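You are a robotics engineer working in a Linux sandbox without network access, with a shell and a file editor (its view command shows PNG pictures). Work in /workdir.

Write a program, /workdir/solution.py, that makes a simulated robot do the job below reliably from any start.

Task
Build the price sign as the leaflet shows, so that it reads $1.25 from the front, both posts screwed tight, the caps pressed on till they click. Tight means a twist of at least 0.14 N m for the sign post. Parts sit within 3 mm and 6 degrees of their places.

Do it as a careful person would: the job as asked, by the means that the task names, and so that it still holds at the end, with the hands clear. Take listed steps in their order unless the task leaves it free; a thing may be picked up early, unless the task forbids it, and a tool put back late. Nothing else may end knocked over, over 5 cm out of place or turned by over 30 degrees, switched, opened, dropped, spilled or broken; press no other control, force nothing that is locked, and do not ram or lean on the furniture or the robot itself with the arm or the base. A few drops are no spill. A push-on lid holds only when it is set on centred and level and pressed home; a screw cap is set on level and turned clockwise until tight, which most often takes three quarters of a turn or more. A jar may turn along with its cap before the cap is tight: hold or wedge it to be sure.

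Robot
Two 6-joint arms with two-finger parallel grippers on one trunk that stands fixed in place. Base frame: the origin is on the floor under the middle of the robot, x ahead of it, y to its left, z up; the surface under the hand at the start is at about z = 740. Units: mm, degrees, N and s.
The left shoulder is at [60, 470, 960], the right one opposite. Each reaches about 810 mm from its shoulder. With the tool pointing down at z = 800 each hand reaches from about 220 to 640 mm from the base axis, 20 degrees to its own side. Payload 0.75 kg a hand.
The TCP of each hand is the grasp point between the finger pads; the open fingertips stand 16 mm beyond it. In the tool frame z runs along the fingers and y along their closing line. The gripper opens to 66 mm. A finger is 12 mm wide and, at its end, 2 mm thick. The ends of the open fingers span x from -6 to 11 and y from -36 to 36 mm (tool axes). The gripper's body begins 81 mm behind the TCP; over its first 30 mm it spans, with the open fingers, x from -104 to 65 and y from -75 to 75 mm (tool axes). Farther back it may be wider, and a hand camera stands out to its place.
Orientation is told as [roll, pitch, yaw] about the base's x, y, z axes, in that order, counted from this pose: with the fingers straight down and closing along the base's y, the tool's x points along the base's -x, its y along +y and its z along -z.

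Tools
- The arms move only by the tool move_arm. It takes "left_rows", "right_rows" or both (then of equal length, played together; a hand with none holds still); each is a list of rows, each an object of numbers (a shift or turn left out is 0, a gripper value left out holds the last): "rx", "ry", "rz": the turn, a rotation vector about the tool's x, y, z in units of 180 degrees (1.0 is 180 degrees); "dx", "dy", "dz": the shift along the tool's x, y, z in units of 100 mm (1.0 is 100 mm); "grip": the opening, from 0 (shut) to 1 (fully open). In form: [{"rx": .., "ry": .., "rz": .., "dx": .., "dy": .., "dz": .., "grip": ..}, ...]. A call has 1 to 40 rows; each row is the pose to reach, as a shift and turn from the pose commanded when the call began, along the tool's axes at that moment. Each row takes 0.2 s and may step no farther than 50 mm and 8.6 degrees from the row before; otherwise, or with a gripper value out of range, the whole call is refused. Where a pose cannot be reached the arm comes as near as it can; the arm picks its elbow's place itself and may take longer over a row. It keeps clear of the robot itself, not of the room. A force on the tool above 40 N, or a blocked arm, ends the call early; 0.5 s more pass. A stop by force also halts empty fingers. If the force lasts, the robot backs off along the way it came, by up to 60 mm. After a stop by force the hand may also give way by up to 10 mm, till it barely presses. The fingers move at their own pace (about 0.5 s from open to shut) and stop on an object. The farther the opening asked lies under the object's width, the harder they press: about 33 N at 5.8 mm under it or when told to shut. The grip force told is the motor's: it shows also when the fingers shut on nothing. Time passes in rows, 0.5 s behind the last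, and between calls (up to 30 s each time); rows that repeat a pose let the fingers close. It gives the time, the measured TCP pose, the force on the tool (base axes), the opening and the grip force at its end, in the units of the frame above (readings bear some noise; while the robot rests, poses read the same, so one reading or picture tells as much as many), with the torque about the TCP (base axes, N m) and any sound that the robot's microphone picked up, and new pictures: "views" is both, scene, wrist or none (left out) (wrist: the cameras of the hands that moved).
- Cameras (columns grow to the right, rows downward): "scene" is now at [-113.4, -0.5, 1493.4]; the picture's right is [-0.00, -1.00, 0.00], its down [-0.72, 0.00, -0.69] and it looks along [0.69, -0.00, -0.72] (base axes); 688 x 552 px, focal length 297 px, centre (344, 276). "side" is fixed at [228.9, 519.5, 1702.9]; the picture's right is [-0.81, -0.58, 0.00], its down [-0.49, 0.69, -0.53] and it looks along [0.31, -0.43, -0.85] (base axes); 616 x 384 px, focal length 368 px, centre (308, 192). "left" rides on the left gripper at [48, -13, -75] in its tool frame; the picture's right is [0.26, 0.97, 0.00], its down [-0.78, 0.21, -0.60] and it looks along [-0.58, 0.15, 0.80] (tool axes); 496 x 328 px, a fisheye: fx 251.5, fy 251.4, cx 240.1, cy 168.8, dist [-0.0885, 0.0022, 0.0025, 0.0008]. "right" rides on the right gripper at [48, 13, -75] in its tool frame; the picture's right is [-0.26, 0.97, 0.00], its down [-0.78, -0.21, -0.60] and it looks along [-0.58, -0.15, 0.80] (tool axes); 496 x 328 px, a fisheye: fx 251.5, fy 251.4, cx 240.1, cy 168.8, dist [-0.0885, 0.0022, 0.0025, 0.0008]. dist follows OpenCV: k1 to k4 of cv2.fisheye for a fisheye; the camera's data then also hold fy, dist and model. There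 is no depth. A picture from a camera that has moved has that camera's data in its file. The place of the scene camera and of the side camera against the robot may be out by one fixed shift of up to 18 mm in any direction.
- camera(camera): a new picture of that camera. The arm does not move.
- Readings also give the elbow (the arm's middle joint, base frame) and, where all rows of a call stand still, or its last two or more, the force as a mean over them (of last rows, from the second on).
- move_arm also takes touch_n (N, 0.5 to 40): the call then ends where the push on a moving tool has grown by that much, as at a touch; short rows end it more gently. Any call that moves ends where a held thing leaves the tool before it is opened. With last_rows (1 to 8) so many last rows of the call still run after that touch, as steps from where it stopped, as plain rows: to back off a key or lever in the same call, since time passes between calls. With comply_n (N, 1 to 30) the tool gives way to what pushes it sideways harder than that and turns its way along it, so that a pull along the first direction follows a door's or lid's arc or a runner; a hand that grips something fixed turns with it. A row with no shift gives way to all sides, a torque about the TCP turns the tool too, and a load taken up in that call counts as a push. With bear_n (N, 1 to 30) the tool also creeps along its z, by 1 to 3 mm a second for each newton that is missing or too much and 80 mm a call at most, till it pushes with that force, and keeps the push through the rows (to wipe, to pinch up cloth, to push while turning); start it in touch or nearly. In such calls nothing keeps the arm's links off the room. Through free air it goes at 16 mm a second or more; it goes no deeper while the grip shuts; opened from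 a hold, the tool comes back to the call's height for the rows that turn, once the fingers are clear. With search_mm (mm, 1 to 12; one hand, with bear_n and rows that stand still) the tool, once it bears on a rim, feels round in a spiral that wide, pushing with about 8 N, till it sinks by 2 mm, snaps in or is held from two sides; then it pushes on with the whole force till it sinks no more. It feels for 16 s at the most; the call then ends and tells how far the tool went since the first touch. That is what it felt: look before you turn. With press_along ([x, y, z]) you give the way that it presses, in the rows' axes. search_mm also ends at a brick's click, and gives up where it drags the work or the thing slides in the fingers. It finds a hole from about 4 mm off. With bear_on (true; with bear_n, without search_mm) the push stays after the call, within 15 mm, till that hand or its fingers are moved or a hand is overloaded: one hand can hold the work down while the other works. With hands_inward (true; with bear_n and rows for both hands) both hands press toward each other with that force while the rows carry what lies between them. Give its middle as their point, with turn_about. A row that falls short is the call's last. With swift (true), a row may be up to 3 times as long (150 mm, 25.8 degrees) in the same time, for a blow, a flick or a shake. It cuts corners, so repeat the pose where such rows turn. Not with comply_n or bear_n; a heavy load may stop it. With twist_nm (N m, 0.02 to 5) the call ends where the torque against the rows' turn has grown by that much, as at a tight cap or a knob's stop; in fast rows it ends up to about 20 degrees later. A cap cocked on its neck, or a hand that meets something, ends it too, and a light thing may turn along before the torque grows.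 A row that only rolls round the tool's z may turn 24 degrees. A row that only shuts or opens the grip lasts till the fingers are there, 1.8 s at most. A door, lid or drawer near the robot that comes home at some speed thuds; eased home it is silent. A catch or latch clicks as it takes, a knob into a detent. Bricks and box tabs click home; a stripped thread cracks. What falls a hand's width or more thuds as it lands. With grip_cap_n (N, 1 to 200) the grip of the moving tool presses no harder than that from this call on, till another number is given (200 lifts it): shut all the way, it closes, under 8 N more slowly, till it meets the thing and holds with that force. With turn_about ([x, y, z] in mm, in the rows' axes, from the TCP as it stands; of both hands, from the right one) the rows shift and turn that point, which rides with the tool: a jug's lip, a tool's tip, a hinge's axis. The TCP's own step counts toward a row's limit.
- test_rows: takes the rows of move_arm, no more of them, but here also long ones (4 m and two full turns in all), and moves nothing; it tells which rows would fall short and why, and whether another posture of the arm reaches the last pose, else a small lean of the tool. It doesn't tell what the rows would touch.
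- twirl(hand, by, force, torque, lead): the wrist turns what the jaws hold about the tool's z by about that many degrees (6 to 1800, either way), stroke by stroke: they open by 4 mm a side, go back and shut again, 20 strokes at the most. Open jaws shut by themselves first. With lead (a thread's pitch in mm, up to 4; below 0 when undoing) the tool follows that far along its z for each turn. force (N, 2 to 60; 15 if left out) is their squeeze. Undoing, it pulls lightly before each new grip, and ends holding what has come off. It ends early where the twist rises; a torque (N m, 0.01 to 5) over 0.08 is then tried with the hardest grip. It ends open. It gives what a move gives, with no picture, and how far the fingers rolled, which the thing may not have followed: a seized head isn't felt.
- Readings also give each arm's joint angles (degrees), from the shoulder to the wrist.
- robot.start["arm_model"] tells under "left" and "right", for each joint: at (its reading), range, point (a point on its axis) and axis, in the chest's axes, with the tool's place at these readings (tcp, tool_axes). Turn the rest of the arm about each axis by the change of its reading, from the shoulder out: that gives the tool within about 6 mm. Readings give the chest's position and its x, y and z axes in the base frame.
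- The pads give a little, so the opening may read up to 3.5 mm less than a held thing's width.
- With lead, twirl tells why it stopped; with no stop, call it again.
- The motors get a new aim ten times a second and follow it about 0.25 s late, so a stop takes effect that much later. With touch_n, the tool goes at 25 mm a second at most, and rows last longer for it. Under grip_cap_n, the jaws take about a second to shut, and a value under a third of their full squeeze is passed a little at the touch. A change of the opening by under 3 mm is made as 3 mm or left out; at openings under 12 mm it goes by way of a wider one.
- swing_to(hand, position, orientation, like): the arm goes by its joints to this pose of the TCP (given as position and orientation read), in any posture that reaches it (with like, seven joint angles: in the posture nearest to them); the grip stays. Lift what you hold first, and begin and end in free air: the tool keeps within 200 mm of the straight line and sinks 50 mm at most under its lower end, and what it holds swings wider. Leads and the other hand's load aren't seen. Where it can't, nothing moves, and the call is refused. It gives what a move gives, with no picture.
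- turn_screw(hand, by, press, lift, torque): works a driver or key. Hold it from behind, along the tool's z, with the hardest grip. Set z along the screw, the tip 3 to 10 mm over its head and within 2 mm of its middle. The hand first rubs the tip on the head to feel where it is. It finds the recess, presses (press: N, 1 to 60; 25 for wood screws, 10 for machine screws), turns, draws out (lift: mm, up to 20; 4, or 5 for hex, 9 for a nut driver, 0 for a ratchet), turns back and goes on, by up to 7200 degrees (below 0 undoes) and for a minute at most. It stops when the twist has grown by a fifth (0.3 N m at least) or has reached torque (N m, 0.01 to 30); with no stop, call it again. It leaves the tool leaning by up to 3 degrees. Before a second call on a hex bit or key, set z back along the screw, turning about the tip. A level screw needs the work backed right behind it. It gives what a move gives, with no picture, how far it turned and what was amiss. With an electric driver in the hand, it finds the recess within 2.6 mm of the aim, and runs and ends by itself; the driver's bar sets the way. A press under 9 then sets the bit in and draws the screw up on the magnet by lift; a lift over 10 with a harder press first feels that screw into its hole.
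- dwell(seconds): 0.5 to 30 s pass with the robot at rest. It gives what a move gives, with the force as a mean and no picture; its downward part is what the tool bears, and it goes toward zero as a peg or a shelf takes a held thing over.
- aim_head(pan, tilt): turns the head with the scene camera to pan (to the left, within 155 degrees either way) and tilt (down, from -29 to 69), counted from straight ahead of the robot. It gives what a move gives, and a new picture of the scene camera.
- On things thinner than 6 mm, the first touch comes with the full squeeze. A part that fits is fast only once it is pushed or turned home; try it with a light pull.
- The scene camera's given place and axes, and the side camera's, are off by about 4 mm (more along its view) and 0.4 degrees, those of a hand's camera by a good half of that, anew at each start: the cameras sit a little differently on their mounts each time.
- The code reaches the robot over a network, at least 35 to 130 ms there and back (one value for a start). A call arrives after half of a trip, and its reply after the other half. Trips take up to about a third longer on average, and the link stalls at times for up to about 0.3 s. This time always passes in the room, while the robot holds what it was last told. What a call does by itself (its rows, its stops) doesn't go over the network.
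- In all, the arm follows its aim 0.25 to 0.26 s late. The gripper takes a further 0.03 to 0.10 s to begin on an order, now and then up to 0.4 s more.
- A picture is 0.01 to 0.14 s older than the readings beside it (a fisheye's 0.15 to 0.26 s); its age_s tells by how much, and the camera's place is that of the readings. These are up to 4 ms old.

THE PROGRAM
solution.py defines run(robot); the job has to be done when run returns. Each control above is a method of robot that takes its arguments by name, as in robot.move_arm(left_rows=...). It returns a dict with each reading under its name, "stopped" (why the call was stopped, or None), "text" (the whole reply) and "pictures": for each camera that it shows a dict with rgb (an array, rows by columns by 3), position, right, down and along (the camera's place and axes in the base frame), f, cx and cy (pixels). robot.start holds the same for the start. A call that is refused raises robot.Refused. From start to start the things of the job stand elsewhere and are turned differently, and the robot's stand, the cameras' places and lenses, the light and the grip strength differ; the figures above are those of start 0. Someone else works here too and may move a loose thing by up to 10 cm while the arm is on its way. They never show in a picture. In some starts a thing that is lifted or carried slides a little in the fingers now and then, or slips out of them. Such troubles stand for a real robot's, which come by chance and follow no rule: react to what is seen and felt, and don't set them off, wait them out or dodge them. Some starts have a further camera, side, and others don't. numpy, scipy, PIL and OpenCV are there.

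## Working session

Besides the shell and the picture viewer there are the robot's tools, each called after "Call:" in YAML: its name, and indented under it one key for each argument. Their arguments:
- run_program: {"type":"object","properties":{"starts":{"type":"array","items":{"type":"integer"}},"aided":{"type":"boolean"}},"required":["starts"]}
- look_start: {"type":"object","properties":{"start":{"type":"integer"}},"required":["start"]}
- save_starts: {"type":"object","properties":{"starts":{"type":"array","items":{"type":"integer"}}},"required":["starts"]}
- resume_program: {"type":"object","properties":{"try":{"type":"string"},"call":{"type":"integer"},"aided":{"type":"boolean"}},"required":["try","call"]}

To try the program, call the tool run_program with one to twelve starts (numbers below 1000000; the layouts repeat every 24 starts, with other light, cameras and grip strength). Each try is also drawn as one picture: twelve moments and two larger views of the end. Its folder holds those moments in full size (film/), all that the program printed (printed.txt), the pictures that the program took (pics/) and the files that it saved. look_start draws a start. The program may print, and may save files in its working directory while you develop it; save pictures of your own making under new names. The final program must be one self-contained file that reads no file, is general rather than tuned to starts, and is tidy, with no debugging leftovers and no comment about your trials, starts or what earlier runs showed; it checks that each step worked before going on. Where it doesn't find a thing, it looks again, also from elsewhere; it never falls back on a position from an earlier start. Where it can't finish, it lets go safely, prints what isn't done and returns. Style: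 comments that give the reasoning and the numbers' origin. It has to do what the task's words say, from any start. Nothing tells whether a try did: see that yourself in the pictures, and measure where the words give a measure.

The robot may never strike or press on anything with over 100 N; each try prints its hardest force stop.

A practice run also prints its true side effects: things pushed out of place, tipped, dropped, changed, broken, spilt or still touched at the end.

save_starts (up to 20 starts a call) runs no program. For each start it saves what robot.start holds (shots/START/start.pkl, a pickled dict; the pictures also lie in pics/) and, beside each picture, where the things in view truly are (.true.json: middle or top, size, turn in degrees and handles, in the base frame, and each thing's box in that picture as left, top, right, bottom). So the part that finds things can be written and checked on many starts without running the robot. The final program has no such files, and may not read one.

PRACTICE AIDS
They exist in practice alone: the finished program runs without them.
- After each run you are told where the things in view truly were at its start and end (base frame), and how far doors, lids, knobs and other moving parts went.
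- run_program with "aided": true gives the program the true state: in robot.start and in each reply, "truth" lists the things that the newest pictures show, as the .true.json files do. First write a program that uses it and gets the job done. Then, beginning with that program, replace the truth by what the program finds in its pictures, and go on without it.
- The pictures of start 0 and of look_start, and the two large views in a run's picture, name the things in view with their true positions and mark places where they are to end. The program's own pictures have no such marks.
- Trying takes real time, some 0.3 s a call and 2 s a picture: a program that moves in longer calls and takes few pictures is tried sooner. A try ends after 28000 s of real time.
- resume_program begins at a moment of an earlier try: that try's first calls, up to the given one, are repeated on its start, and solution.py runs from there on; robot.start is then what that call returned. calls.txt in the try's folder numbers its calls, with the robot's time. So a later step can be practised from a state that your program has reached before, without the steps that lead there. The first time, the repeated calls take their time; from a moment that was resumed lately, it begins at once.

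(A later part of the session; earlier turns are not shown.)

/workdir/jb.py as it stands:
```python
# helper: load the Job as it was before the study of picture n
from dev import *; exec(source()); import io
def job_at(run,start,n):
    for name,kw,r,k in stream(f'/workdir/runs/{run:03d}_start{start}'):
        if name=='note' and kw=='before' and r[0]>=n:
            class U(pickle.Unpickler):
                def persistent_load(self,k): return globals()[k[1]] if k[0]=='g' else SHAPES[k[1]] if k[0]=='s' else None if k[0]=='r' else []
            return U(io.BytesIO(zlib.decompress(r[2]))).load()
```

```bash
cd /workdir && cat src/g_arm.py src/j_handling.py
```

```text
# ---------------------------------------------------------------------------
# The arms: where they truly are, and how to bring them somewhere.
# ---------------------------------------------------------------------------

# How far an arm is off its readings, from fitting pictures in many postures: joint offsets, their
# change with the angle (sine, cosine), the gears' play, the arm's foot, and the tool's seat.
PLAY = np.array([0.04, 0.04, 0.04, 0.22, 0.08, 0.26])
ARM_SIGMAS = np.r_[0.7, 0.7, 0.8, 1.5, 1.4, 1.6, np.full(12, 0.2), PLAY, sigmas(4.5, 0.2), sigmas(0.5, 0.2)]
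# A moving joint trails its command by this many degrees (friction).
FRICTION = np.array([0.13, 0.80, 0.40, 0.10, 0.20, 0.16])
# Degrees that each joint gives for a N m, from pulling at a heavy thing.
SOFTNESS = np.array([0.8, 0.25, 0.27, 2.0, 1.3, 6.0])
# The joints' ranges, less a reserve; the elbow and the wrist are kept off their straight postures.
LOWEST = np.array([-150.0, -95.0, 26.0, -168.0, 18.0, -168.0])
HIGHEST = np.array([150.0, 67.0, 168.0, 168.0, 120.0, 168.0])


class Stuck(Exception):
    """A step did not work; the caller looks again and retries."""


def sag(hand, q):
    """What the command must differ from q to bear the arm's weight; fitted to moves in free air."""
    J = jacobian(hand, q)
    down = -forward(hand, q)[2, :3]
    levers = down @ (J[:3] + np.radians(np.cross(J[3:].T, -110 * UP)).T) * 57.3  # of the hand's middle, mm
    return np.array([0, -0.004, -0.0015, -0.012, -0.007, 0]) * levers + (0, 0.77, 0, 0, 0, 0)


def give(hand, q, force):
    """What the command must differ from q for the tool to push with a force (base axes)."""
    return SOFTNESS * ((force @ forward(hand, q)[:3, :3]) @ jacobian(hand, q)[:3]) * 0.0573


class Arm:
    def __init__(self, hand):
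        self.hand = hand
        self.errors = np.zeros(len(ARM_SIGMAS))
        self.q = self.command = self.opening = self.slots = self.camera = None
        self.lags = np.array([-FRICTION, FRICTION])  # the command's lead going down and up, learnt as it moves
        self.held = self.hold = None  # the part in the fingers and the grip on it

    def friction(self):
        return (self.lags[1] - self.lags[0]) / 2

    def leading(self, q, lead=0.0):
        """The command that holds a posture with so many degrees of friction or strain taken up."""
        return forward(self.hand, q + sag(self.hand, q) + self.lags.mean(0) + lead)

    def bent(self, q):
        e, a = self.errors, np.radians(q)
        return q + e[:6] + e[6:12] * np.sin(a) + e[12:18] * np.cos(a) + e[18:24]

    def pose_at(self, q):
        foot = pose(SHOULDER[self.hand])
        return (foot @ nudge(self.errors[24:30]) @ inverse(foot) @ forward(self.hand, self.bent(q))
                @ nudge(self.errors[30:]))

    def refresh(self):
        self.pose = self.pose_at(self.q)

    def slope(self, size):
        J, a = jacobian(self.hand, self.bent(self.q)), np.radians(self.q)
        rows = np.zeros((6, size))
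        rows[:, self.slots] = np.c_[J, J * np.sin(a), J * np.cos(a), J,
                                    transfer(shifted(self.pose, -SHOULDER[self.hand])), np.eye(6)]
        return rows

    def correct(self, step):
        self.errors = self.errors + step
        self.refresh()

    def aim(self, T, rounds=2):
        """The joint readings at which the tool is truly at T, or None if that is out of reach."""
        read = T
        for _ in range(rounds):
            q = joints(self.hand, read)
            if q is None:
                return None
            read = read @ inverse(self.pose_at(q)) @ T
        return joints(self.hand, read)

    def solids(self, q=None, opening=None, tool=None):
        q = self.q if q is None else q
        upper, fore, _ = links(self.hand, q)
        tool, opening = self.pose_at(q) if tool is None else tool, self.opening if opening is None else opening
        return hand_solids(self.hand, tool, opening) + [(FOREARM_SOLID, fore), (UPPER_ARM_SOLID, upper)]


def reserve(q):
    """Degrees left to the nearest joint limit; below 0 if the posture is not to be used."""
    return -99.0 if q is None else float(np.minimum(q - LOWEST, HIGHEST - q).min())


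def row_of(start, T):
    return dict(zip(("dx", "dy", "dz", "rx", "ry", "rz"), (gap(start, T) / sigmas(100.0, 180.0)).tolist()))


class Rig:
    """The robot's controls, with the arms' state kept up to date."""

    def __init__(self, robot):
        self.robot, self.belief, self.clicks = robot, Belief(), 0
        self.arms = {hand: Arm(hand) for hand in HANDS}
        self.left, self.right = self.arms.values()
        for arm in self.arms.values():
            self.belief.add(arm, ARM_SIGMAS)
            arm.camera = self.belief.add(Body("camera", MOUNT[arm.hand], arm), sigmas((1.6, 1.3, 2.8), 0.25))
        self.read(robot.start)

    def other(self, arm):
        return self.arms[OTHER[arm.hand]]

    def read(self, reply):
        self.reply = reply
        heard = [line for line in reply.get("text", "").split("\n") if line.startswith("heard")]
        self.clicks += any("snap" in line or "click" in line for line in heard)
        for arm in self.arms.values():
            q = joints(arm.hand, read_pose(reply, arm.hand))
            told = np.delete(reply[arm.hand + "_joint angles"], 2)
            if q is None or np.abs(q - told).max() > 3:
                q = told
            if arm.q is not None:
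                # A joint that has moved may have crossed its play.
                kept = np.exp(-np.maximum(np.abs(q - arm.q) - 0.1, 0) / 1.0)
                slots = slice(arm.slots.start + 18, arm.slots.start + 24)
                self.belief.rewrite(slots, np.eye(len(self.belief.spread))[slots] * kept[:, None],
                                    PLAY * np.sqrt(1 - kept ** 2))
                arm.errors[18:24] *= kept
                # What the model of the errors leaves out grows with the way that the joints go.
                index = arm.slots.start + np.arange(6)
                self.belief.spread[index, index] += 0.012 ** 2 * np.minimum(np.abs(q - arm.q), 60)
            arm.q, arm.opening = q, reply[arm.hand + "_grip_width"]
            arm.refresh()
        return reply

    def call(self, name, **arguments):
        return self.read(getattr(self.robot, name)(**arguments))

    def swing(self, arm, q):
        """A move by the joints through free air; after it the commanded pose is known."""
        arm.command = T = arm.leading(q)
        self.call("swing_to", hand=arm.hand, position=T[:3, 3].tolist(), like=np.insert(q, 2, 0).tolist(),
                  orientation=Rotation.from_matrix(T[:3, :3] @ DOWN).as_euler("xyz", degrees=True).tolist())

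    def play(self, arm, commands, opening=None, **options):
        """Sends commanded poses as rows. Gives why the call stopped, or None."""
        for first in range(0, len(commands), 40):
            part = commands[first:first + 40]
            rows = [row_of(arm.command, T) for T in part]
            if opening is not None:
                rows[0]["grip"] = float(np.clip(opening / FULL_OPENING, 0, 1))
            reply = self.call("move_arm", **{arm.hand + "_rows": rows}, **options)
            arm.command = part[-1]
            if reply["stopped"]:
                self.anchor(arm)
                return reply["stopped"]
        return None

    def anchor(self, arm):
        """After a stop the commanded pose is only roughly the measured one; a swing on the spot fixes it."""
        measured = read_pose(self.reply, arm.hand)
        try:
            self.swing(arm, arm.q)
        except self.robot.Refused:
            arm.command = measured

    def follow(self, arm, path, speed, opening=None, push=None, free=True, **options):
        """Goes along joint postures at about speed mm/s, easing in and out. The command leads each joint
        by its sag and by its friction in the direction it moves, so that the arm arrives where asked.
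        push is a force that the tool is to exert on the way; only free moves teach about the friction."""
        if any(q is None for q in path):
            raise Stuck("a move is out of the %s arm's reach" % arm.hand)
        hand, path = arm.hand, np.array([arm.q, *path])
        poses = [forward(hand, q) for q in path]
        steps = np.array([gap(A, B) for A, B in zip(poses, poses[1:])])
        # In rows of 0.2 s; a degree counts as 5 mm, which keeps the turns within the rows' limit.
        rows = np.r_[0, np.cumsum(np.maximum(length(steps[:, :3]), 5 * length(steps[:, 3:])) + 1e-6)] / (0.2 * speed)
        count = int(np.ceil(rows[-1] + min(rows[-1], 2.0)))
        ease = np.minimum(np.arange(count) + 1, np.arange(count, 0, -1)).clip(max=3)
        way = np.array([np.interp(np.cumsum(ease) / ease.sum() * rows[-1], rows, column) for column in path.T]).T
        stops = [(arm.q, np.zeros(6))]
        for q in way:
            at, heading = stops[-1]
            # Starting a joint scatters it by 0.12 degrees, so for less it is left alone.
            moves = (np.abs(q - at) > 0.12) | (np.sign(q - at) * heading > 0)
            stops.append((np.where(moves, q, at), np.where(moves, np.sign(q - at), heading)))
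        headings = np.array([heading for _, heading in stops])
        # Most of the friction is taken up before a joint sets out, since a long row is aimed less exactly.
        waiting, commands = 0.7 * headings[np.abs(headings).argmax(0), range(6)], []
        for at, heading in stops:
            strain = np.zeros(6) if push is None else give(hand, at, push)
            lead = np.where(heading != 0, heading, waiting + (waiting == 0) * np.clip(strain / FRICTION, -1, 1))
            commands.append(arm.leading(at, lead * arm.friction() + strain))
        stopped = self.play(arm, in_steps(arm.command, commands), opening, **options)
        miss = (at - arm.q) * np.abs(heading)
        if free and not stopped and np.abs(miss).max() < 2.0:
            # Half of a miss is the scatter of single moves; a quarter holds for the other direction too.
            arm.lags = arm.lags + miss * np.where([heading < 0, heading > 0], 0.5, 0.25)
            friction = np.clip(arm.friction(), 0.5 * FRICTION, 2 * FRICTION)
            arm.lags = np.clip(arm.lags.mean(0), -2.5, 2.5) + np.outer((-1, 1), friction)
        return stopped

    def line(self, arm, goal, start=None, step=12.0):
        """Postures along the straight way to a true tool pose, or None if one is out of reach."""
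        start = arm.pose if start is None else start
        way = gap(start, goal)
        count = int(max(length(way[:3]), 3 * length(way[3:])) / step) + 1
        path = [arm.aim(between(start, goal, (i + 1) / count)) for i in range(count)]
        return None if any(reserve(q) < -6 for q in path) else path

    def slide(self, arm, goal, speed=60.0, opening=None, **options):
        path = self.line(arm, goal)
        if path is None:
            raise Stuck("a straight move is out of reach")
        return self.follow(arm, path, speed, opening, **options)

    def relax(self, arm):
        """Takes the strain off the arm, so that it does not spring when it lets go."""
        self.play(arm, in_steps(arm.command, [arm.leading(arm.q)]))

    def grip(self, arm, opening, **options):
        return self.play(arm, [arm.command] * 2, opening, **options)


def in_steps(start, commands):
    """The same commands, with rows put in between where a step would come near a row's 50 mm or 8.6 degrees."""
    rows = []
    for T in commands:
        way = gap(start, T)
        count = int(max(length(way[:3]) / 48, length(way[3:]) / 8.3)) + 1
        rows += [between(start, T, (i + 1) / count) for i in range(count)]
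        start = T
    return rows


# ---------------------------------------------------------------------------
# Handling: choosing a grip that serves at both ends of a move, taking, and setting down.
# ---------------------------------------------------------------------------

COMPASS = range(0, 360, 30)


class Grip:
    """The tool's pose in a part's frame: point lies between the pads, depth mm from the TCP toward the tips."""

    def __init__(self, point, yaw, pitch, depth, width, gape, cost, lean=0.0):
        self.point, self.yaw, self.pitch, self.width, self.cost = np.array(point, float), yaw, pitch, width, cost
        self.opening = width + gape
        self.place = pose(point, tool_axes(yaw, pitch)) @ pose((-PAD_MIDDLE, 0, -depth))
        # Leaning is for the approach alone; the shutting fingers set the part square again.
        self.approach = pose(point, tool_axes(yaw, pitch) @ rot_x(lean)) @ pose((-PAD_MIDDLE, 0, -depth))


def rail_grips():
    """Near its ends the hand may also lean about the rail, which reaches some 40 mm farther."""
    return [Grip((x, 0, 11 + abs(lean) / 4.5), yaw, pitch, depth, 21, 20 - abs(lean) / 3,
                 abs(x) / 30 + abs(pitch) / 25 + (pitch < 0) + depth / 3 + abs(lean) / 4, lean)
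            for x in (0, -20, 20, -50, 50, -80, 80) for yaw in (0, 180)
            for pitch in (0, 15, 30, 45, 58, -15, -30, -45) for depth in (9, 12)
            for lean in ((0, -7, 7, -13, 13) if abs(x) == 80 and depth == 9 else (0,))]


def tile_grips(width):
    """By the edges from the front: only a tool that points forward reaches the rack's back row."""
    return [Grip((0, 0, 66), 90, pitch, 10.5, width, 11, abs(pitch - 44) / 6) for pitch in range(26, 57, 6)]


def card_grips(height, xs, pitches):
    """By the faces. The stand is at the end of the arm's reach, but a leaning hand pries at the card in its slot."""
    return [Grip((x, 0, height), yaw, pitch, 8, 4, 18, abs(x) / 30 + abs(pitch) / 30 + abs(lean), lean)
            for x in xs for yaw in (0, 180) for pitch in pitches for lean in (0, -2, 2, -3.5, 3.5, -5, 5, -7, 7)]


GRIPS = {
    # Upright, the post's axis is the wrist's, so that a roll of the wrist screws it in.
    "post": [Grip((2, 0, 93) @ rot_z(-yaw) * (-1, -1, 1), yaw, 0, 0, 12.6, 26, 0) for yaw in COMPASS]
    + [Grip((0, 0, 78), yaw, pitch, 4, 12.6, 26, 1 + abs(pitch) / 30 + (pitch < 0))
       for yaw in COMPASS for pitch in (25, 45, 60, 75, -45, -60, -75)],
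    "cap": [Grip((0, 0, 7), yaw, pitch, depth, 20, 20, pitch / 15 + depth / 3)
            for yaw in COMPASS for pitch in (0, 15, 30, 45) for depth in (12, 14)],
    "tile rail": rail_grips(),
    "grooved rail": rail_grips(),
    "tile": tile_grips(36),
    "point tile": tile_grips(20),
    "header card": card_grips(71, (0, -25, 25), range(-45, 46, 15)),
    "foot card": card_grips(43, (0,), (0,)),
}


class Errand:
    """Where a part is to go: poses that are equally good, the height of the straight way down to them,
    the hands that may bring it, and the grips that suit."""

    def __init__(self, places, rise, hands=HANDS, suits=lambda grip: True, play=8.0):
        self.places, self.rise, self.hands, self.suits, self.play = places, rise, hands, suits, play


def spun(kind, place):
    """The poses in which a part looks the same."""
    turns = COMPASS if kind in ROUND else (0, 180) if kind.endswith("rail") else (0,)
    return [place @ pose(R=rot_z(angle)) for angle in turns]


def stands(part):
    """Whether it can stand on the table by itself, as tiles and cards cannot."""
    return not part.kind.endswith(("tile", "card"))


def stand_off(shape, grip):
    """How far back along its fingers the tool must be to have them 20 mm clear of the part."""
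    points = carry(inverse(grip.place), shape.skin)
    return FINGERTIP + 20 - min(points[np.abs(points[:, 0]) < 25, 2].min(), 0)


def state_of(place):
    return np.array([*place[:2, 3], yaw_of(place)])


def footprint(body):
    """Points of a thing's outline on the table."""
    return carry(body.pose, body.shape.skin)[:, :2]


class Handling(Finding):
    def ease(self, arm, tools, obstacles, opening, part):
        """How comfortable these tool poses are (larger is better), or None if one is not possible.
        A part that cannot be set down in a better place may use up the margins, at a price."""
        least_reserve, least_room = (0, 1.0) if stands(part) else (-5, -1.5)
        postures = []
        for T in tools:
            postures.append(arm.aim(T, 1))
            if reserve(postures[-1]) < least_reserve or np.abs(postures[-1] - postures[0]).max() > 70:
                return None
        room, spare = 16.0, min(20, *map(reserve, postures))
        for q, T in zip(postures, tools):
            solids = arm.solids(q, opening, T)
            if above_table(solids[:2]) < 1.2 or above_table(solids[2:]) < 10:
                return None
            # The fingers' place is known best, so they may come closest.
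            room = min(room, clearance(solids[2:], obstacles, room + 4) - 4, clearance(solids[:2], obstacles, room))
            if room < least_room:
                return None
        return room / 5 + spare / 6 + 3 * min(room - 1, 0) + min(spare, 0) - 3 * (room < 1 or spare < 0)

    def ease_of_taking(self, arm, part, place, grip):
        tool = place @ grip.approach
        tools = [tool, tool @ pose((0, 0, -stand_off(part.shape, grip))), shifted(tool, 25 * UP)]
        return self.ease(arm, tools, self.obstacles(arm, [part], other_arm=False), grip.opening, part)

    def easiest_place(self, arm, part, grip, errand):
        obstacles, best = self.obstacles(arm, [part], other_arm=False), (None, None)
        for place in errand.places:
            tool = place @ grip.place
            tools = [tool, shifted(tool, errand.rise * UP), tool @ pose((0, 0, -stand_off(part.shape, grip) + 15))]
            ease = self.ease(arm, tools, obstacles, grip.width + errand.play, part)
            if ease is not None:
                # Of equally easy poses the one that leaves the wrist near the middle of its range.
                ease -= abs(arm.aim(tool, 1)[5]) / 200 if part.kind in ROUND else 0
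                best = max(best, (ease, place), key=lambda pair: -99 if pair[0] is None else pair[0])
        return best

    def takings(self, part, place, errand, most):
        """The best few (score, arm, grip) with which the part can be taken from a place."""
        found = []
        for grip in sorted(filter(errand.suits, GRIPS[part.kind]), key=lambda grip: grip.cost):
            if len(found) >= most and grip.cost > 6.6 - sorted(score for score, _, _ in found)[-most]:
                break  # no ease can make up for this cost
            for hand in errand.hands:
                ease = self.ease_of_taking(self.arms[hand], part, place, grip)
                if ease is not None:
                    roll = self.arms[hand].aim(place @ grip.approach, 1)[5]
                    found.append((ease - grip.cost - abs(roll) / 150, self.arms[hand], grip))
        return sorted(found, key=lambda item: -item[0])

    def choose(self, part, errand, takings, tries=4):
        """The (arm, grip, place) that is best over both ends, or None."""
        found = []
        for score, arm, grip in takings:
            ease, place = self.easiest_place(arm, part, grip, errand)
            if ease is not None:
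                found.append((score + ease, arm, grip, place))
                if len(found) >= tries:
                    break
        return max(found, key=lambda item: item[0])[1:] if found else None

    def spots(self, part, keep_clear, toward):
        """Free places on the table, those nearest to a point first."""
        others = [footprint(body) for body in self.bodies if body is not part and body.parent is None]
        taken = cKDTree(np.vstack(others + [keep_clear]))
        yaws = (0,) if part.kind in ROUND else range(-90, 90, 15)
        grid = itertools.product(range(240, 580, 20), range(-360, 620, 20), yaws)
        outline, berth = part.shape.skin[part.shape.skin[:, 2] == 0][::3], 55 if part.kind in ROUND else 28
        for x, y, yaw in sorted(grid, key=lambda spot: length(spot[:2] - np.array(toward))):
            points = carry(standing(x, y, yaw), outline)[:, :2]
            if points[:, 0].min() > 215 and points[:, 1].min() > -400 and taken.query(points)[0].min() > berth:
                yield standing(x, y, yaw)

    def relocate(self, part, keep_clear, toward, then=None):
        """Sets a part down near a point, if possible where it can be taken for the errand that follows."""
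        takings, fallback = self.ways_to_take(part, Errand([], 0), 12)[:30], None
        for spot in itertools.islice(self.spots(part, keep_clear, toward), 150):
            step = self.choose(part, Errand(spun(part.kind, spot), 30, play=20), takings, 2)
            fallback = fallback or step
            if step and (then is None or self.choose(part, then, self.takings(part, spot, then, 2), 1)):
                break
        else:
            step = fallback
        if step is None:
            raise Stuck("the %s cannot be moved from where it is" % part.kind)
        arm, grip, place = step
        self.take(arm, part, grip)
        self.set_down(arm, grip, place)

    def ways_to_take(self, part, errand, most):
        if part.missing:
            raise Stuck("the %s is not found" % part.kind)
        if isinstance(part.parent, Arm):
            arm = part.parent
            return [(0.0, arm, arm.hold)] if arm.hand in errand.hands and errand.suits(arm.hold) else []
        return self.takings(part, part.pose, errand, most)

    def plan(self, part, errand):
        return self.choose(part, errand, self.ways_to_take(part, errand, 4))

    def fetch(self, part, errand, keep_clear, toward):
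        """Takes a part in a grip that suits the errand, if need be after setting it down within reach."""
        for _ in range(3):
            step = self.plan(part, errand)
            if step:
                self.take(step[0], part, step[1])
                return step
            if not stands(part):
                break
            self.relocate(part, keep_clear, toward, errand)
        raise Stuck("no grip on the %s suits" % part.kind)

    def steer(self, arm, goal, shift, angle, tries=2):
        """Small moves until the tool is within so many mm and degrees of a pose. Tells whether it was so at once."""
        for done in range(tries):
            miss = gap(arm.pose, goal)
            if length(miss[:3]) < shift and length(miss[3:]) < angle:
                return done == 0
            self.slide(arm, goal, 40)
        return False

    def confirm(self, part, *arms):
        if self.look(*arms).get(part, 0.0) < SEEN:
            # The next look is to search more widely.
            self.belief.loosen(part, self.slack(part))
            part.checked = False
            raise Stuck("the %s is not where it was" % part.kind)

    def approach(self, arm, goal, distances, opening=None):
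        """Travels to the first of these distances from which goal(distance) can be reached, and gives it."""
        for distance in distances:
            if reserve(arm.aim(goal(distance))) > -3:
                break
        self.travel(arm, goal(distance), opening, distance)
        return distance

    def close_in(self, arm, part, grip):
        """Brings the open fingers round a part, looking twice on the way."""
        away = stand_off(part.shape, grip)

        def goal(back=0.0):
            return part.pose @ grip.approach @ pose((0, 0, -back))

        self.approach(arm, goal, (away + 15, away, away - 10), FULL_OPENING)
        self.confirm(part, arm)
        self.slide(arm, goal(away - 12), 70, grip.opening)
        self.confirm(part, arm)
        self.steer(arm, goal(away - 12), 2.0, 2.0)
        if self.slide(arm, goal(), 50):
            raise Stuck("the fingers ran into something at the %s" % part.kind)
        self.steer(arm, goal(), 1.2, 1.2)

    def clasp(self, arm, grip, what):
        self.grip(arm, 0)
        if not grip.width - 3.5 < arm.opening < grip.width + 2:
            shut = arm.opening
            self.grip(arm, grip.opening)
            raise Stuck("the fingers shut to %.1f mm on the %s" % (shut, what))

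    def take(self, arm, part, grip):
        if arm.held is not part:
            self.close_in(arm, part, grip)
            self.clasp(arm, grip, part.kind)
            self.belief.attach(part, arm)
            arm.held, arm.hold = part, grip
            self.square_up(arm, grip)
            self.lift(arm)
        self.check_hold(arm)

    def lift(self, arm):
        """Lifts the held part straight up, till it is clear of what it stood in or hung on."""
        part, obstacles = arm.held, self.obstacles(arm, other_arm=False)
        clear = (h for h in range(25, 140, 10) if clearance([(part.shape, shifted(part.pose, h * UP))], obstacles, 4) >= 4)
        height = next(clear, 25)
        for share in (1.0, 0.75, 0.55):
            path = self.line(arm, shifted(arm.pose, share * height * UP))
            if path:
                return self.follow(arm, path, 50, free=False)

    def square_up(self, arm, grip):
        """The pads have centred the part and turned its faces to theirs."""
        part = arm.held
        seat = part.place @ grip.place
        ideal = pose((seat[0, 3], 0, seat[2, 3]), rot_y(turn_of(seat[:3, :3])[1])) @ inverse(grip.place)
        self.belief.put(part, arm, ideal, np.zeros(6))
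        self.belief.loosen(part, spread_about(grip.place, sigmas((1.2, 0.4, 1.2), (0.7, 2.0, 0.7)) * flushness(part)))

    def holds(self, arm):
        """A post that has sunk between the pads may be held by its pin, which is 5 mm thinner."""
        return arm.held is not None and arm.opening > max(arm.hold.width - 6, 0.8)

    def check_hold(self, arm, *eyes, jolted=True):
        if not self.holds(arm):
            raise Stuck("the %s has slipped out" % arm.held.kind)
        self.belief.loosen(arm.held, self.slack(arm.held) / (9 if jolted else 60))
        self.confirm(arm.held, arm, *eyes)

    def tool_for(self, arm, place):
        """The tool's pose that brings the held part to a place."""
        return place @ inverse(arm.held.place)

    def let_go(self, arm, opening):
        part, arm.held = arm.held, None
        self.grip(arm, opening)
        self.belief.attach(part, None, sigmas(1.0, 1.0))

    def back_off(self, arm, by):
        """Draws the hand back along its fingers, or more steeply if that would bring it near a standing post."""
        posts = [(POST_BERTH[False], post.pose) for post in self.all("post")
                 if post.parent is None and length((post.pose - arm.pose)[:2, 3]) > 25]
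        needed = clearance(arm.solids(), posts, 6) - 1
        for share, steepness in itertools.product((1.0, 0.7, 0.4), (0, 1, 9)):
            path = self.line(arm, shifted(arm.pose, by * share * unit(steepness * UP - arm.pose[:3, 2])))
            if path and all(clearance(arm.solids(q), posts, 6) >= needed for q in path):
                return self.follow(arm, path, 80)

    def set_down(self, arm, grip, place):
        part = arm.held
        self.travel(arm, self.tool_for(arm, shifted(place, 25 * UP)))
        self.check_hold(arm)
        self.slide(arm, self.tool_for(arm, shifted(place, 5 * UP)), 50)
        self.slide(arm, self.tool_for(arm, shifted(place, -1.5 * UP)), 25, free=False)
        self.let_go(arm, grip.opening)
        self.lay(part, standing(*state_of(part.pose)), 3.5, 1.5)
        self.back_off(arm, stand_off(part.shape, grip))
        self.confirm(part, arm)
```

```bash
cd /workdir && cat src/h_room.py src/l_fitting.py
```

```text
# ---------------------------------------------------------------------------
# The room: what is in the way, free paths, and looking.
# ---------------------------------------------------------------------------

# The robot's own deck, the wall on the left at its nearest, and the leaflets that lean back behind the kit.
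FIXTURES = [(Shape().block((-400, 185), (-700, 700), (600, 835), 60), pose()),
            (Shape().block((-400, 1100), (648, 800), (600, 1600), 200), pose()),
            (Shape().solid([(x, y, z) for x, z in ((748, TABLE), (1000, TABLE), (880, 1015), (1000, 1015))
                            for y in (-280, 400)], 60), pose())]
NEIGHBOUR_KIT = Shape().block((270, 1000), (-330, 330), (0, 150), 60)  # in the tile rack's frame
# A standing post tips at a touch, so it is given a berth: a wide one on long moves, which are the least exact.
POST_BERTH = {wary: Shape().pillar(0, 0, 40 if wary else 20, 0, POST_TOP + 10) for wary in (False, True)}
REST = {hand: joints(hand, pose((265, -ROLL_SIGN[hand] * 430, 1040), tool_axes())) for hand in HANDS}


class Room(Rig):
    def __init__(self, robot):
        super().__init__(robot)
        self.bodies = []

    def add(self, kind, place, sigma, parent=None):
        self.bodies.append(self.belief.add(Body(kind, place, parent), sigma))
        return self.bodies[-1]

    def all(self, *kinds):
        return [body for body in self.bodies if body.kind in kinds]

    def obstacles(self, arm, skip=(), wary=False, other_arm=True):
        """What the arm must not touch."""
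        found = FIXTURES + [(NEIGHBOUR_KIT, rack.pose) for rack in self.all("rack")]
        for body in self.bodies:
            if body not in skip and not body.rides_on(arm) and (other_arm or not body.rides_on(self.other(arm))):
                loose_post = body.kind == "post" and body.parent is None
                found.append((POST_BERTH[wary] if loose_post else body.shape, body.pose))
        return found + self.other(arm).solids() if other_arm else found

    def room(self, arm, q, obstacles, far, opening=None):
        """The clearance of the arm, and of what it holds, in a posture."""
        solids = arm.solids(q, opening)
        if arm.held is not None:
            solids.append((arm.held.shape, arm.pose_at(q) @ arm.held.place))
        return clearance(solids, obstacles, min(far, above_table(solids)))

    def free(self, arm, path, obstacles, margin, ends):
        """Whether a path of postures keeps the margin; over its ends it may be as tight as they are."""
        tools = [forward(arm.hand, q) for q in path]
        travel = np.cumsum([length((B - A)[:2, 3]) + 2 * length(gap(A, B)[3:]) for A, B in zip(tools[:1] + tools, tools)])
        needed = np.minimum(margin, np.minimum(ends[0] + 0.1 * travel, ends[1] + 0.1 * (travel[-1] - travel)) - 2)
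        order = sorted(range(len(path)), key=lambda i: i % 4)
        return all(self.room(arm, path[i], obstacles, margin) >= needed[i] for i in order)

    def route(self, arm, goal, wary):
        """Postures from here to the goal, by way of postures that lift the hand as little as will do."""
        obstacles, margin = self.obstacles(arm, wary=wary), 35 if wary else 14
        ends = [self.room(arm, q, obstacles, margin) for q in (arm.q, goal)]
        if wary and min(ends) < 0:
            obstacles = self.obstacles(arm)
            ends = [self.room(arm, q, obstacles, margin) for q in (arm.q, goal)]
        # The hand is wide, so it may have to roll before it sets out or after it has arrived.
        detours = (lambda a, b: [], lambda a, b: [np.r_[a[:5], b[5]]], lambda a, b: [np.r_[b[:5], a[5]]])
        for (back, lifts), detour in itertools.product(((0, (40, 80, 130)), (0, (40,)), (50, (40, 80))), detours):
            up, down = ladder(arm.hand, arm.q, back, lifts), ladder(arm.hand, goal, 0, lifts)
            for i, j in sorted(itertools.product(range(len(up)), range(len(down))), key=sum):
                path = joint_line(up[:i + 1] + detour(up[i], down[j]) + down[j::-1])
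                if self.free(arm, path, obstacles, margin, ends):
                    return path[1:]
        return None

    def travel(self, arm, goal, opening=None, onward=0.0):
        """Goes to a posture or a true tool pose by a free path. The other arm gives way, also for
        the stretch that the tool is to go onward from there."""
        q = arm.aim(goal) if np.ndim(goal) == 2 else goal
        if reserve(q) < -6:
            raise Stuck("a pose is out of the %s arm's reach" % arm.hand)
        self.make_room(arm, [q, joints(arm.hand, forward(arm.hand, q) @ pose((0, 0, onward)))])
        path = self.route(arm, q, True)
        if path is None:
            self.withdraw(self.other(arm))
            path = self.route(arm, q, True) or self.route(arm, q, False)
        if path is None:
            raise Stuck("no free path for the %s arm" % arm.hand)
        stopped = self.follow(arm, path, 150 if arm.held else 200, opening)
        if stopped:
            raise Stuck("the %s arm was stopped: %s" % (arm.hand, stopped))

    def make_room(self, arm, postures):
        other = self.other(arm)
        if any(clearance(arm.solids(q, FULL_OPENING), other.solids(), 40) < 40 for q in postures if q is not None):
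            self.withdraw(other)

    def withdraw(self, arm):
        if np.abs(arm.q - REST[arm.hand]).max() < 5:
            return
        path = self.route(arm, REST[arm.hand], True) or self.route(arm, REST[arm.hand], False)
        if path is None or self.follow(arm, path, 200):
            raise Stuck("the %s arm could not withdraw" % arm.hand)

    def picture(self, arm):
        view = View(self.robot.camera(camera=arm.hand)["pictures"][arm.hand])
        mask_fingers(view, arm.camera.place, arm.opening)
        return view

    def riders(self, body):
        return [other for other in self.bodies if other is not body and other.rides_on(body)]

    def whole(self, body):
        """The shape of a body with all that stands in it. These parts are square to it, or turned about."""
        shape = Shape()
        for part in [body] + self.riders(body):
            shape.join(part.shape, gap(body.pose, part.pose)[:3])
        return shape

    def hiders(self, camera, body, whole=False):
        found = [(other.shape, other.pose) for other in self.bodies
                 if not (other is body or other.missing or whole and other.rides_on(body))]
        for arm in self.arms.values():
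            if arm is not camera.parent:
                found += [solid for solid in arm.solids() if solid[0] is not LENS_SOLID]
        return found + FIXTURES[:1]

    def slack(self, body):
        """How far a body may have been displaced unnoticed, as a covariance."""
        if isinstance(body.parent, Arm):  # flat pads let it slide and turn in their plane
            return spread_about(inverse(body.place), sigmas((3, 0.5, 3), (1, 6, 1)) * flushness(body))
        if body.parent is None:
            return on_table(body, 6.0, 3.0)
        return np.diag((sigmas((1.5, 1.0, 2.0), 2.0) if body.play is None else body.play) ** 2)

    def widened(self, match, view, camera, body, hiders, **options):
        """In place of a poor match, a clearly better one that has the body displaced. A held part may also have
        sunk between the pads, as far as its top stands above their ends."""
        start = place = body.place
        down = -body.pose[2, :3]
        held = carry(body.parent.pose, (0, 0, FINGERTIP))[2] if isinstance(body.parent, Arm) else np.inf
        for sunk in np.arange(0, max(carry(body.pose, body.shape.skin)[:, 2].max() - held, 1), 12):
            if match.share < 0.68:
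                body.place = start @ pose(sunk * down)
                wider = self.belief.match(view, camera, body, hiders, self.slack(body), **options)
                if wider and wider.share > max(0.7, match.share + 0.15) and len(wider.outline.pixels) > 30:
                    match, place = wider, body.place
        body.place = place
        return match

    def study(self, view, camera):
        """Fits all that a picture shows. Gives the matches."""
        back, matches = inverse(camera.pose), {}
        near = [body for body in self.bodies if not body.missing and length((back @ body.pose)[:3, 3]) < NEAR]
        # Large, clear things first: once they have placed the camera, small ones are not mistaken.
        near.sort(key=lambda body: FITTING_ORDER.index(body.kind))
        # One straight edge is easily taken for the next, so things with parts in them are first placed as a whole.
        holders = [body for body in near if body.parent is None and self.riders(body)]
        for body in holders:
            hiders, options = self.hiders(camera, body, True), dict(shape=self.whole(body), trueness=0.7)
            match = self.belief.match(view, camera, body, hiders, **options)
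            if match and len(match.outline.pixels) > 70:
                matches[body] = match = self.widened(match, view, camera, body, hiders, **options)
                if match.share > 0.6:
                    self.belief.accept(match, camera, body)
        for first_round in (True, False):
            for body in list(near):
                hiders = self.hiders(camera, body)
                match = self.belief.match(view, camera, body, hiders)
                if match is None:
                    if not first_round or matches:
                        near.remove(body)
                    continue
                if first_round and (match.share < 0.7 or match.reach > 10 and len(match.outline.pixels) < 70):
                    continue
                if body not in holders:
                    match = self.widened(match, view, camera, body, hiders)
                if match.share >= (SEEN if match.reach <= 10 else 0.6):
                    self.belief.accept(match, camera, body)
                matches.setdefault(body, match)
                near.remove(body)
        return matches

    def calibrate_camera(self, arm):
        """The open fingers show how the camera sits on the hand."""
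        view = View(self.robot.camera(camera=arm.hand)["pictures"][arm.hand])
        fingers = Shape()
        fingers.edges = np.vstack([FINGER_OUTLINE[side].edges + np.eye(14)[1] * side * arm.opening / 2
                                   for side in (-1, 1)])
        hand = self.belief.add(Body("fingers", pose(), arm), np.zeros(6))
        match = self.belief.match(view, arm.camera, hand, [], shape=fingers)
        if match and match.share > SEEN:
            self.belief.accept(match, arm.camera, hand)


NEAR = 480.0  # farther things are too small in a picture to be measured
SEEN = 0.45  # the share of a thing's outline that has to be found; clutter gives up to about 0.35


def flushness(body):
    """A card lies flush with the pads, so it is better known out of their plane than a thick part is."""
    return np.where(sigmas((0, 1, 0), (1, 0, 1)) * body.kind.endswith("card"), 0.25, 1.0)


def on_table(body, shift, angle):
    """The covariance of a thing that may have slid and turned on the table by so many mm and degrees."""
    upright = body.place[2, 2] > 0.9
    tilt, angle = 0.05 if upright else 2.0, 0.0 if upright and body.kind in ROUND else angle
    return spread_about(pose(R=body.place[:3, :3].T), sigmas((shift, shift, 0.1 if upright else 1.0), (tilt, tilt, angle)))


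FITTING_ORDER = ["base", "rack", "stand", "header card", "tile rail", "grooved rail", "foot card", "tile",
                 "point tile", "cap", "post"]


def above_table(solids):
    return min(np.min(shape.skin @ T[2, :3]) + T[2, 3] for shape, T in solids) - TABLE


def ladder(hand, q, back, lifts):
    """Ever higher postures: the tool goes back along its fingers, then straight up, drawn in as far as the arm's
    reach requires; from there on the whole arm swings up."""
    T, rungs = forward(hand, q) @ pose((0, 0, -back)), [q]
    inward = unit((SHOULDER[hand] - T[:3, 3] + T[:3, 2] * WRIST_TO_TCP) * (1, 1, 0))
    for by in (0, *lifts) if back else lifts:
        lifted = (joints(hand, shifted(T, by * (UP + share * inward))) for share in (0, 0.25, 0.5))
        rungs += [p for p in lifted if reserve(p) >= min(0, reserve(q)) and np.abs(p - q).max() < 100][:1]
    while len(rungs) < 7 and rungs[-1][1] - 8 > LOWEST[1]:
        rungs.append(rungs[-1] - (0, 8, 0, 0, 0, 0))
    return rungs


def joint_line(corners):
    path = [corners[0]]
    for a, b in zip(corners, corners[1:]):
        span = np.abs(b - a) @ (9, 9, 7, 2.5, 3.5, 1.8)  # about how many mm the hand's far points move
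        if span > 1e-6:
            path += list(np.linspace(a, b, int(span / 22) + 2)[1:])
    return path if len(path) > 1 else path * 2


# ---------------------------------------------------------------------------
# Fitting a held part into its seat, watched by both hands' cameras.
# ---------------------------------------------------------------------------

class Seat:
    """A part's place on the thing that carries it. It begins to enter so many mm above that place,
    with the points of its underside that lie at these x."""

    def __init__(self, parent, point, entry, ends=(0.0,)):
        self.parent, self.place, self.entry, self.ends = parent, pose(point), entry, ends

    def pose(self, height=0.0):
        return self.parent.pose @ self.place @ pose(UP * height)

    def miss(self, part):
        return gap(self.pose(), part.pose)

    def heights(self, part):
        return carry(inverse(self.pose()) @ part.pose, [(x, 0, 0) for x in self.ends])[:, 2]

    def spin_like(self, place):
        self.place = self.place @ pose(R=rot_z(30 * round(yaw_of(inverse(self.pose()) @ place) / 30)))


# Where a watching hand has the thing that it watches, in its tool's frame: ahead of the open fingers.
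WATCHED_AT = ((25, 0, 80), (15, 0, 115), (0, 0, 160), (0, 0, 210), (-25, 0, 75))
# The aims (x, y, yaw) of one try after the other. The holes have 0.7 mm of play, and the pictures may be as far out.
DITHER = ((0, 0, 0), (0, 0, 0), (0.6, 0, 0), (-0.6, 0, 0), (0, 0.6, 0), (0, -0.6, 0), (0, 0, 0.3), (0, 0, -0.3),
          (1.2, 0, 0), (-1.2, 0, 0))

HOVER = 7.0  # mm over a rim from which a part is lined up; a move may miss by half of that
NUDGES = 3


class Fitting(Siting):
    def watch(self, worker, tools, point):
        """Stations the free hand where its camera sees a point across the working hand's line of sight."""
        arm = self.other(worker)
        postures = [q for q in (worker.aim(T, 1) for T in tools) if q is not None]
        busy = [solid for q in postures for solid in worker.solids(q, FULL_OPENING)]
        sight = unit((point - (tools[0] @ worker.camera.place)[:3, 3]) * (1, 1, 0))
        screens = busy + [(body.shape, body.pose) for body in self.bodies if body is not worker.held]
        stations = [arm.q] + [arm.aim(pose(point, tool_axes(yaw, pitch)) @ pose(np.negative(at)), 1)
                              for yaw in range(0, 360, 15) for pitch in (20, 35, 50, 62) for at in WATCHED_AT]

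        def worth(q):
            camera = arm.pose_at(q) @ arm.camera.place
            ray = point - camera[:3, 3]
            if unit(ray) @ camera[:3, 2] < 0.8:
                return 0.0
            # It should look down a little, to see the rims of holes; staying put saves a move.
            return ((0.15 + abs(np.cross(sight, unit(ray * (1, 1, 0)))[2])) * ramp(-unit(ray)[2], -0.2, 0.4) / length(ray)
                    * (1.1 if q is arm.q else 1))

        obstacles, blocked = self.obstacles(arm, other_arm=False), 0
        for q in sorted((q for q in stations if reserve(q) > 3), key=worth, reverse=True):
            eye = (arm.pose_at(q) @ arm.camera.place)[:3, 3]
            near = point + 16 * unit(eye - point)
            if (self.room(arm, q, obstacles, 25) < 25 or clearance(arm.solids(q), busy, 30) < 30
                    or any(shape.hides(carry(inverse(T), eye), carry(inverse(T), [near]), 2)[0] for shape, T in screens)):
                continue
            if q is arm.q:
                return
            # If the working arm bars the way to one station after another, it is passed more closely.
            path = blocked < 8 and self.route(arm, q, blocked < 3)
            if path:
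                if self.follow(arm, path, 200 if blocked < 3 else 100, FULL_OPENING):
                    raise Stuck("the %s arm was stopped on its way" % arm.hand)
                return
            blocked += 1
        self.make_room(worker, postures)

    def bring(self, arm, seat, watched=(0, 0, 0), lean=pose()):
        """Carries the held part to just above its seat; watched is the point of it that the other hand looks at."""
        def goal(height):
            return self.tool_for(arm, seat.pose(seat.entry) @ lean @ pose(UP * height))

        def room(height):
            q = arm.aim(goal(height))
            return -99.0 if reserve(q) < -5 else self.room(arm, q, obstacles, 16) - height / 50

        # A long move may end 10 mm off, so it ends where the part has most room: for a tile, over its neighbour.
        obstacles = self.obstacles(arm, other_arm=False)
        height = max((14, 22, 40, 60, 78), key=room)
        self.travel(arm, goal(height), onward=height)
        self.watch(arm, [goal(10), goal(-min(seat.entry, 15) * (lean[2, 2] > 0.99))], carry(seat.pose(seat.entry), watched))
        self.check_seat(arm, seat)
        if height > 22:  # it has to pass close by its neighbours
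            self.steer(arm, goal(height - 4), 2.0, 1.5)
        self.slide(arm, goal(HOVER), 50)
        if length(gap(arm.pose, goal(HOVER))[:3]) > 12:
            raise Stuck("the %s ran into something" % arm.held.kind)

    def check_seat(self, arm, seat, jolted=True):
        self.check_hold(arm, self.other(arm), jolted=jolted)
        if seat.parent.missing:
            raise Stuck("the %s is not where it was" % seat.parent.kind)

    def enter(self, arm, seat, rim, depth, lean=pose()):
        """Lowers the held part past the rim that is so high above its place, to so many mm below that.
        The arm is so soft that a miss presses with a few newtons only."""
        part = arm.held
        for aside in DITHER:
            def mouth():
                return seat.pose(rim) @ standing(*aside, z=0)

            def goal(height, shift=(0, 0, 0)):
                return self.tool_for(arm, mouth() @ standing(*shift, z=height) @ lean)

            for looks in range(3):
                self.check_seat(arm, seat, jolted=looks == 0)
                if self.steer(arm, goal(HOVER), 3.0, 1.0, 1):
                    break
            self.slide(arm, goal(HOVER / 2), 30)
            self.slide(arm, goal(-depth), 20, free=False)
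            for nudges in range(NUDGES + 1):
                self.check_seat(arm, seat)
                miss = gap(mouth(), part.pose @ inverse(lean))
                if seat.heights(part).max() < rim - depth / 2 and length(miss[:2]) < 3.5:
                    return
                if nudges == NUDGES or length(miss[:3]) > 5:
                    break
                if part.kind.endswith("tile") and miss[2] < -0.6:
                    miss[1] = 0  # its low corner is in: a push against the slot's wall would only jam it
                # Moves scatter by about a millimetre. But slid over the rim, on past the mouth, the part drops in
                # as it passes; a newton aside overcomes the rubbing of a newton or two downward.
                way = -unit(miss[:2])
                beyond = (*(way - miss[:2] / 2), -1.5 * miss[5])
                path = [arm.aim(goal(height, beyond)) for height in (miss[2] - 2, -depth)]
                if any(q is None for q in path):
                    break
                self.follow(arm, path, 12, push=mouth()[:3, :2] @ way - UP, free=False)
            self.slide(arm, goal(HOVER), 40, free=False)
        raise Stuck("the %s does not go in" % part.kind)

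    def leave(self, arm, seat, opening, back):
        part = arm.held
        self.relax(arm)
        self.let_go(arm, opening)
        self.rest_in(part, seat)
        self.back_off(arm, back)

    def rest_in(self, part, seat):
        """The part has been let go in its seat, where it may have stuck on the way down."""
        self.belief.put(part, seat.parent, seat.place, sigmas((0.6, 0.6, 3.0), (1.5, 1.5, 0 if part.kind in ROUND else 1.0)))
        self.belief.loosen(self.base, on_table(self.base, 0.3, 0.15))

    def is_home(self, part, seat):
        """Looks whether a part is all the way down in its seat, whose walls then keep it within the 3 mm and
        6 degrees that are allowed."""
        self.confirm(part, *self.arms.values())
        miss, heights = seat.miss(part), seat.heights(part)
        return length(miss[:2]) < 5 and -5 < heights.min() and heights.max() < 2.0 and length(miss[3:5]) < 8

    def press(self, arm, force):
        """Pushes straight down where the hand is, harder and harder. Tells whether something clicked."""
        clicks = self.clicks
        for newtons in np.arange(6, force + 1, 5):
            stopped = self.follow(arm, [arm.q], 50, push=-newtons * UP, free=False) or self.play(arm, [arm.command] * 2)
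            if stopped or self.clicks > clicks:
                break
        self.relax(arm)
        return self.clicks > clicks

    def press_on(self, part, x, force):
        """Presses on a part's top with the fingertips; on a dome they stand apart, so as not to slide off."""
        top, gape = part.shape.high[2], 8 * (part.kind == "cap")
        pokes = [Grip((x, 0, top), yaw, pitch, FINGERTIP, 0, gape, pitch / 15) for yaw in COMPASS for pitch in (0, 15, 30)]
        options = [(self.ease_of_taking(arm, part, part.pose, poke), arm, poke)
                   for arm in self.arms.values() for poke in pokes]
        options = [(ease - poke.cost, arm, poke) for ease, arm, poke in options if ease is not None]
        if not options:
            raise Stuck("no hand can press on the %s" % part.kind)
        _, arm, poke = max(options, key=lambda option: option[0])

        def goal(back):
            return part.pose @ poke.place @ pose((0, 0, -back))

        self.approach(arm, goal, (35, 20), 30)
        self.confirm(part, arm)
        self.slide(arm, goal(5), 50, gape)
        self.steer(arm, goal(3), 1.0, 1.0, 3)
        self.slide(arm, goal(-1), 25, free=False)
        clicked = self.press(arm, force)
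        self.belief.loosen(part, np.diag(sigmas((0.3, 0.3, 3.0), (1.0, 1.0, 0.0)) ** 2))
        self.back_off(arm, 35)
        self.grip(arm, FULL_OPENING)
        self.watch(arm, [arm.pose], carry(part.pose, (x, 0, top / 2)))
        return clicked

    def settle(self, part, seat):
        """Makes sure that a part has gone all the way down, pressing on its higher end if it has not."""
        forces = [6, 12]
        while not self.is_home(part, seat):
            if not forces:
                raise Stuck("the %s does not sit in its place" % part.kind)
            self.press_on(part, 0.7 * seat.ends[seat.heights(part).argmax()], forces.pop(0))
        self.fix_in(part, seat)

    def fix_in(self, part, seat):
        tilts = (0.3, 0.1, 0.2) if part.kind.endswith("rail") else (1.5, 0.5, 0.5)  # flat things can lean in their slots
        self.belief.pin(part, seat.place, sigmas((0.4, 0.4, 0.2), tilts))
```

```bash
cd /workdir && cat t97.py; cat ed.py; cat mk.py; grep -n "site_reserve\|plan_slide" *.py src/*.py
```

```text
from jb import *
import re
def parts(states):
    left=length(on_base(states,STUDS)-SHOULDER["left"][:2]).max(1)
    right=length(on_base(states,[(x,STUD_Y-141) for x in SLOT_X[::4]])-SHOULDER["right"][:2]).max(1)
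    return left,right,on_base(states,BASE_CORNERS)[...,0].min(1)
G=np.array(list(itertools.product(range(310,400,3),range(70,160,3),range(-48,-7,2))),float); l,r,d=parts(G)
for L in (578,570,562,554,546):
    res=np.min([L-l,548-r,d-200,2*(20-abs(G[:,2]+28))],0); print(L,'best %.1f'%res.max(),G[res.argmax()],'n>8',(res>8).sum(),'n>4',(res>4).sum(),'n>0',(res>0).sum())
def reach(a):
    t=unit(np.array([457,72])-SHOULDER['left'][:2])
    return max(r for r in range(540,620) if reserve(a.aim(pose((*(SHOULDER['left'][:2]+r*t),929.3),tool_axes(0)),1))>=0)
for run,sts in ((22,range(84,96)),(23,range(108,120))):
  for st in sts:
    L=open(f'runs/{run:03d}_start{st}/log.txt').read(); out=[]
    for key in ('screwing on the right post',"the tile '\\$'"):
        m=re.search('== '+key+r' #(\d+)',L)
        if m:
            J=job_at(run,st,int(m[1])); s=state_of(J.base.pose); out.append((s.round(),np.ravel(parts(s[None])).round(),reach(J.left)))
    print(st,*out)
def sub(f,a,b,n=1):
    f='/workdir/src/'+f if not f.startswith('/') else f
    s=open(f).read(); assert s.count(a)==n,(f,a[:80],s.count(a)); open(f,'w').write(s.replace(a,b))
def cut(f,a,b,new):
    "replaces from the start of a up to (not including) b"
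    f='/workdir/src/'+f; s=open(f).read(); assert s.count(a)==1,(f,a,s.count(a)); i=s.index(a); j=s.index(b,i+1) if b else len(s); open(f,'w').write(s[:i]+new+s[j:])
# mk.py 'dev_main args' [checkpoint.pkl]: development solution.py ;  mk.py final
import sys, base64, zlib
from dev import source
s = source()
if sys.argv[1] != 'final':
    s += open('/workdir/src/rec.py').read()
    if len(sys.argv) > 2:
        s += "RESUME = (%d, zlib.decompress(base64.b64decode(%r)))\n" % (int(sys.argv[2].split('/')[-1][:4]), base64.b64encode(zlib.compress(open(sys.argv[2], 'rb').read())))
    s += open(sys.argv[1]).read() if sys.argv[1].endswith('.py') else 'run = dev_main(%s)\n' % sys.argv[1]
open('/workdir/solution.py', 'w').write(s); compile(s, 'solution.py', 'exec'); print(len(s))
solution.py:2000:def site_reserve(states):
solution.py:2027:def plan_slide(start, fixed, loose, barred):
solution.py:2067:        studs, goal, hit = on_base(new, STUDS), site_reserve(new) > 8, new[:, 4].astype(int)
solution.py:2100:            if site_reserve(start[None])[0] > 0:
solution.py:2103:            states, steps, hit = plan_slide(start, fixed, things, barred)
t11.py:14:    st,sd,hit=plan_slide(state_of(base),fixed,th,[])
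t67.py:7:            R=dev_load(None,open(f,'rb').read()); st=state_of(R.base.pose); out.append('%s r%d'%(st.round(),site_reserve(st[None])[0]))
t74.py:3:print('base',state_of(R.base.pose),'errors',arm.errors[:6],arm.errors[24:30], 'site',site_reserve(state_of(R.base.pose)[None]))
t96.py:4:    print(st,s,'reserve',site_reserve(s[None]),'errors',a.errors[:6],a.errors[24:30])
src/k_site.py:33:def site_reserve(states):
src/k_site.py:60:def plan_slide(start, fixed, loose, barred):
src/k_site.py:100:        studs, goal, hit = on_base(new, STUDS), site_reserve(new) > 8, new[:, 4].astype(int)
src/k_site.py:133:            if site_reserve(start[None])[0] > 0:
src/k_site.py:136:            states, steps, hit = plan_slide(start, fixed, things, barred)
```

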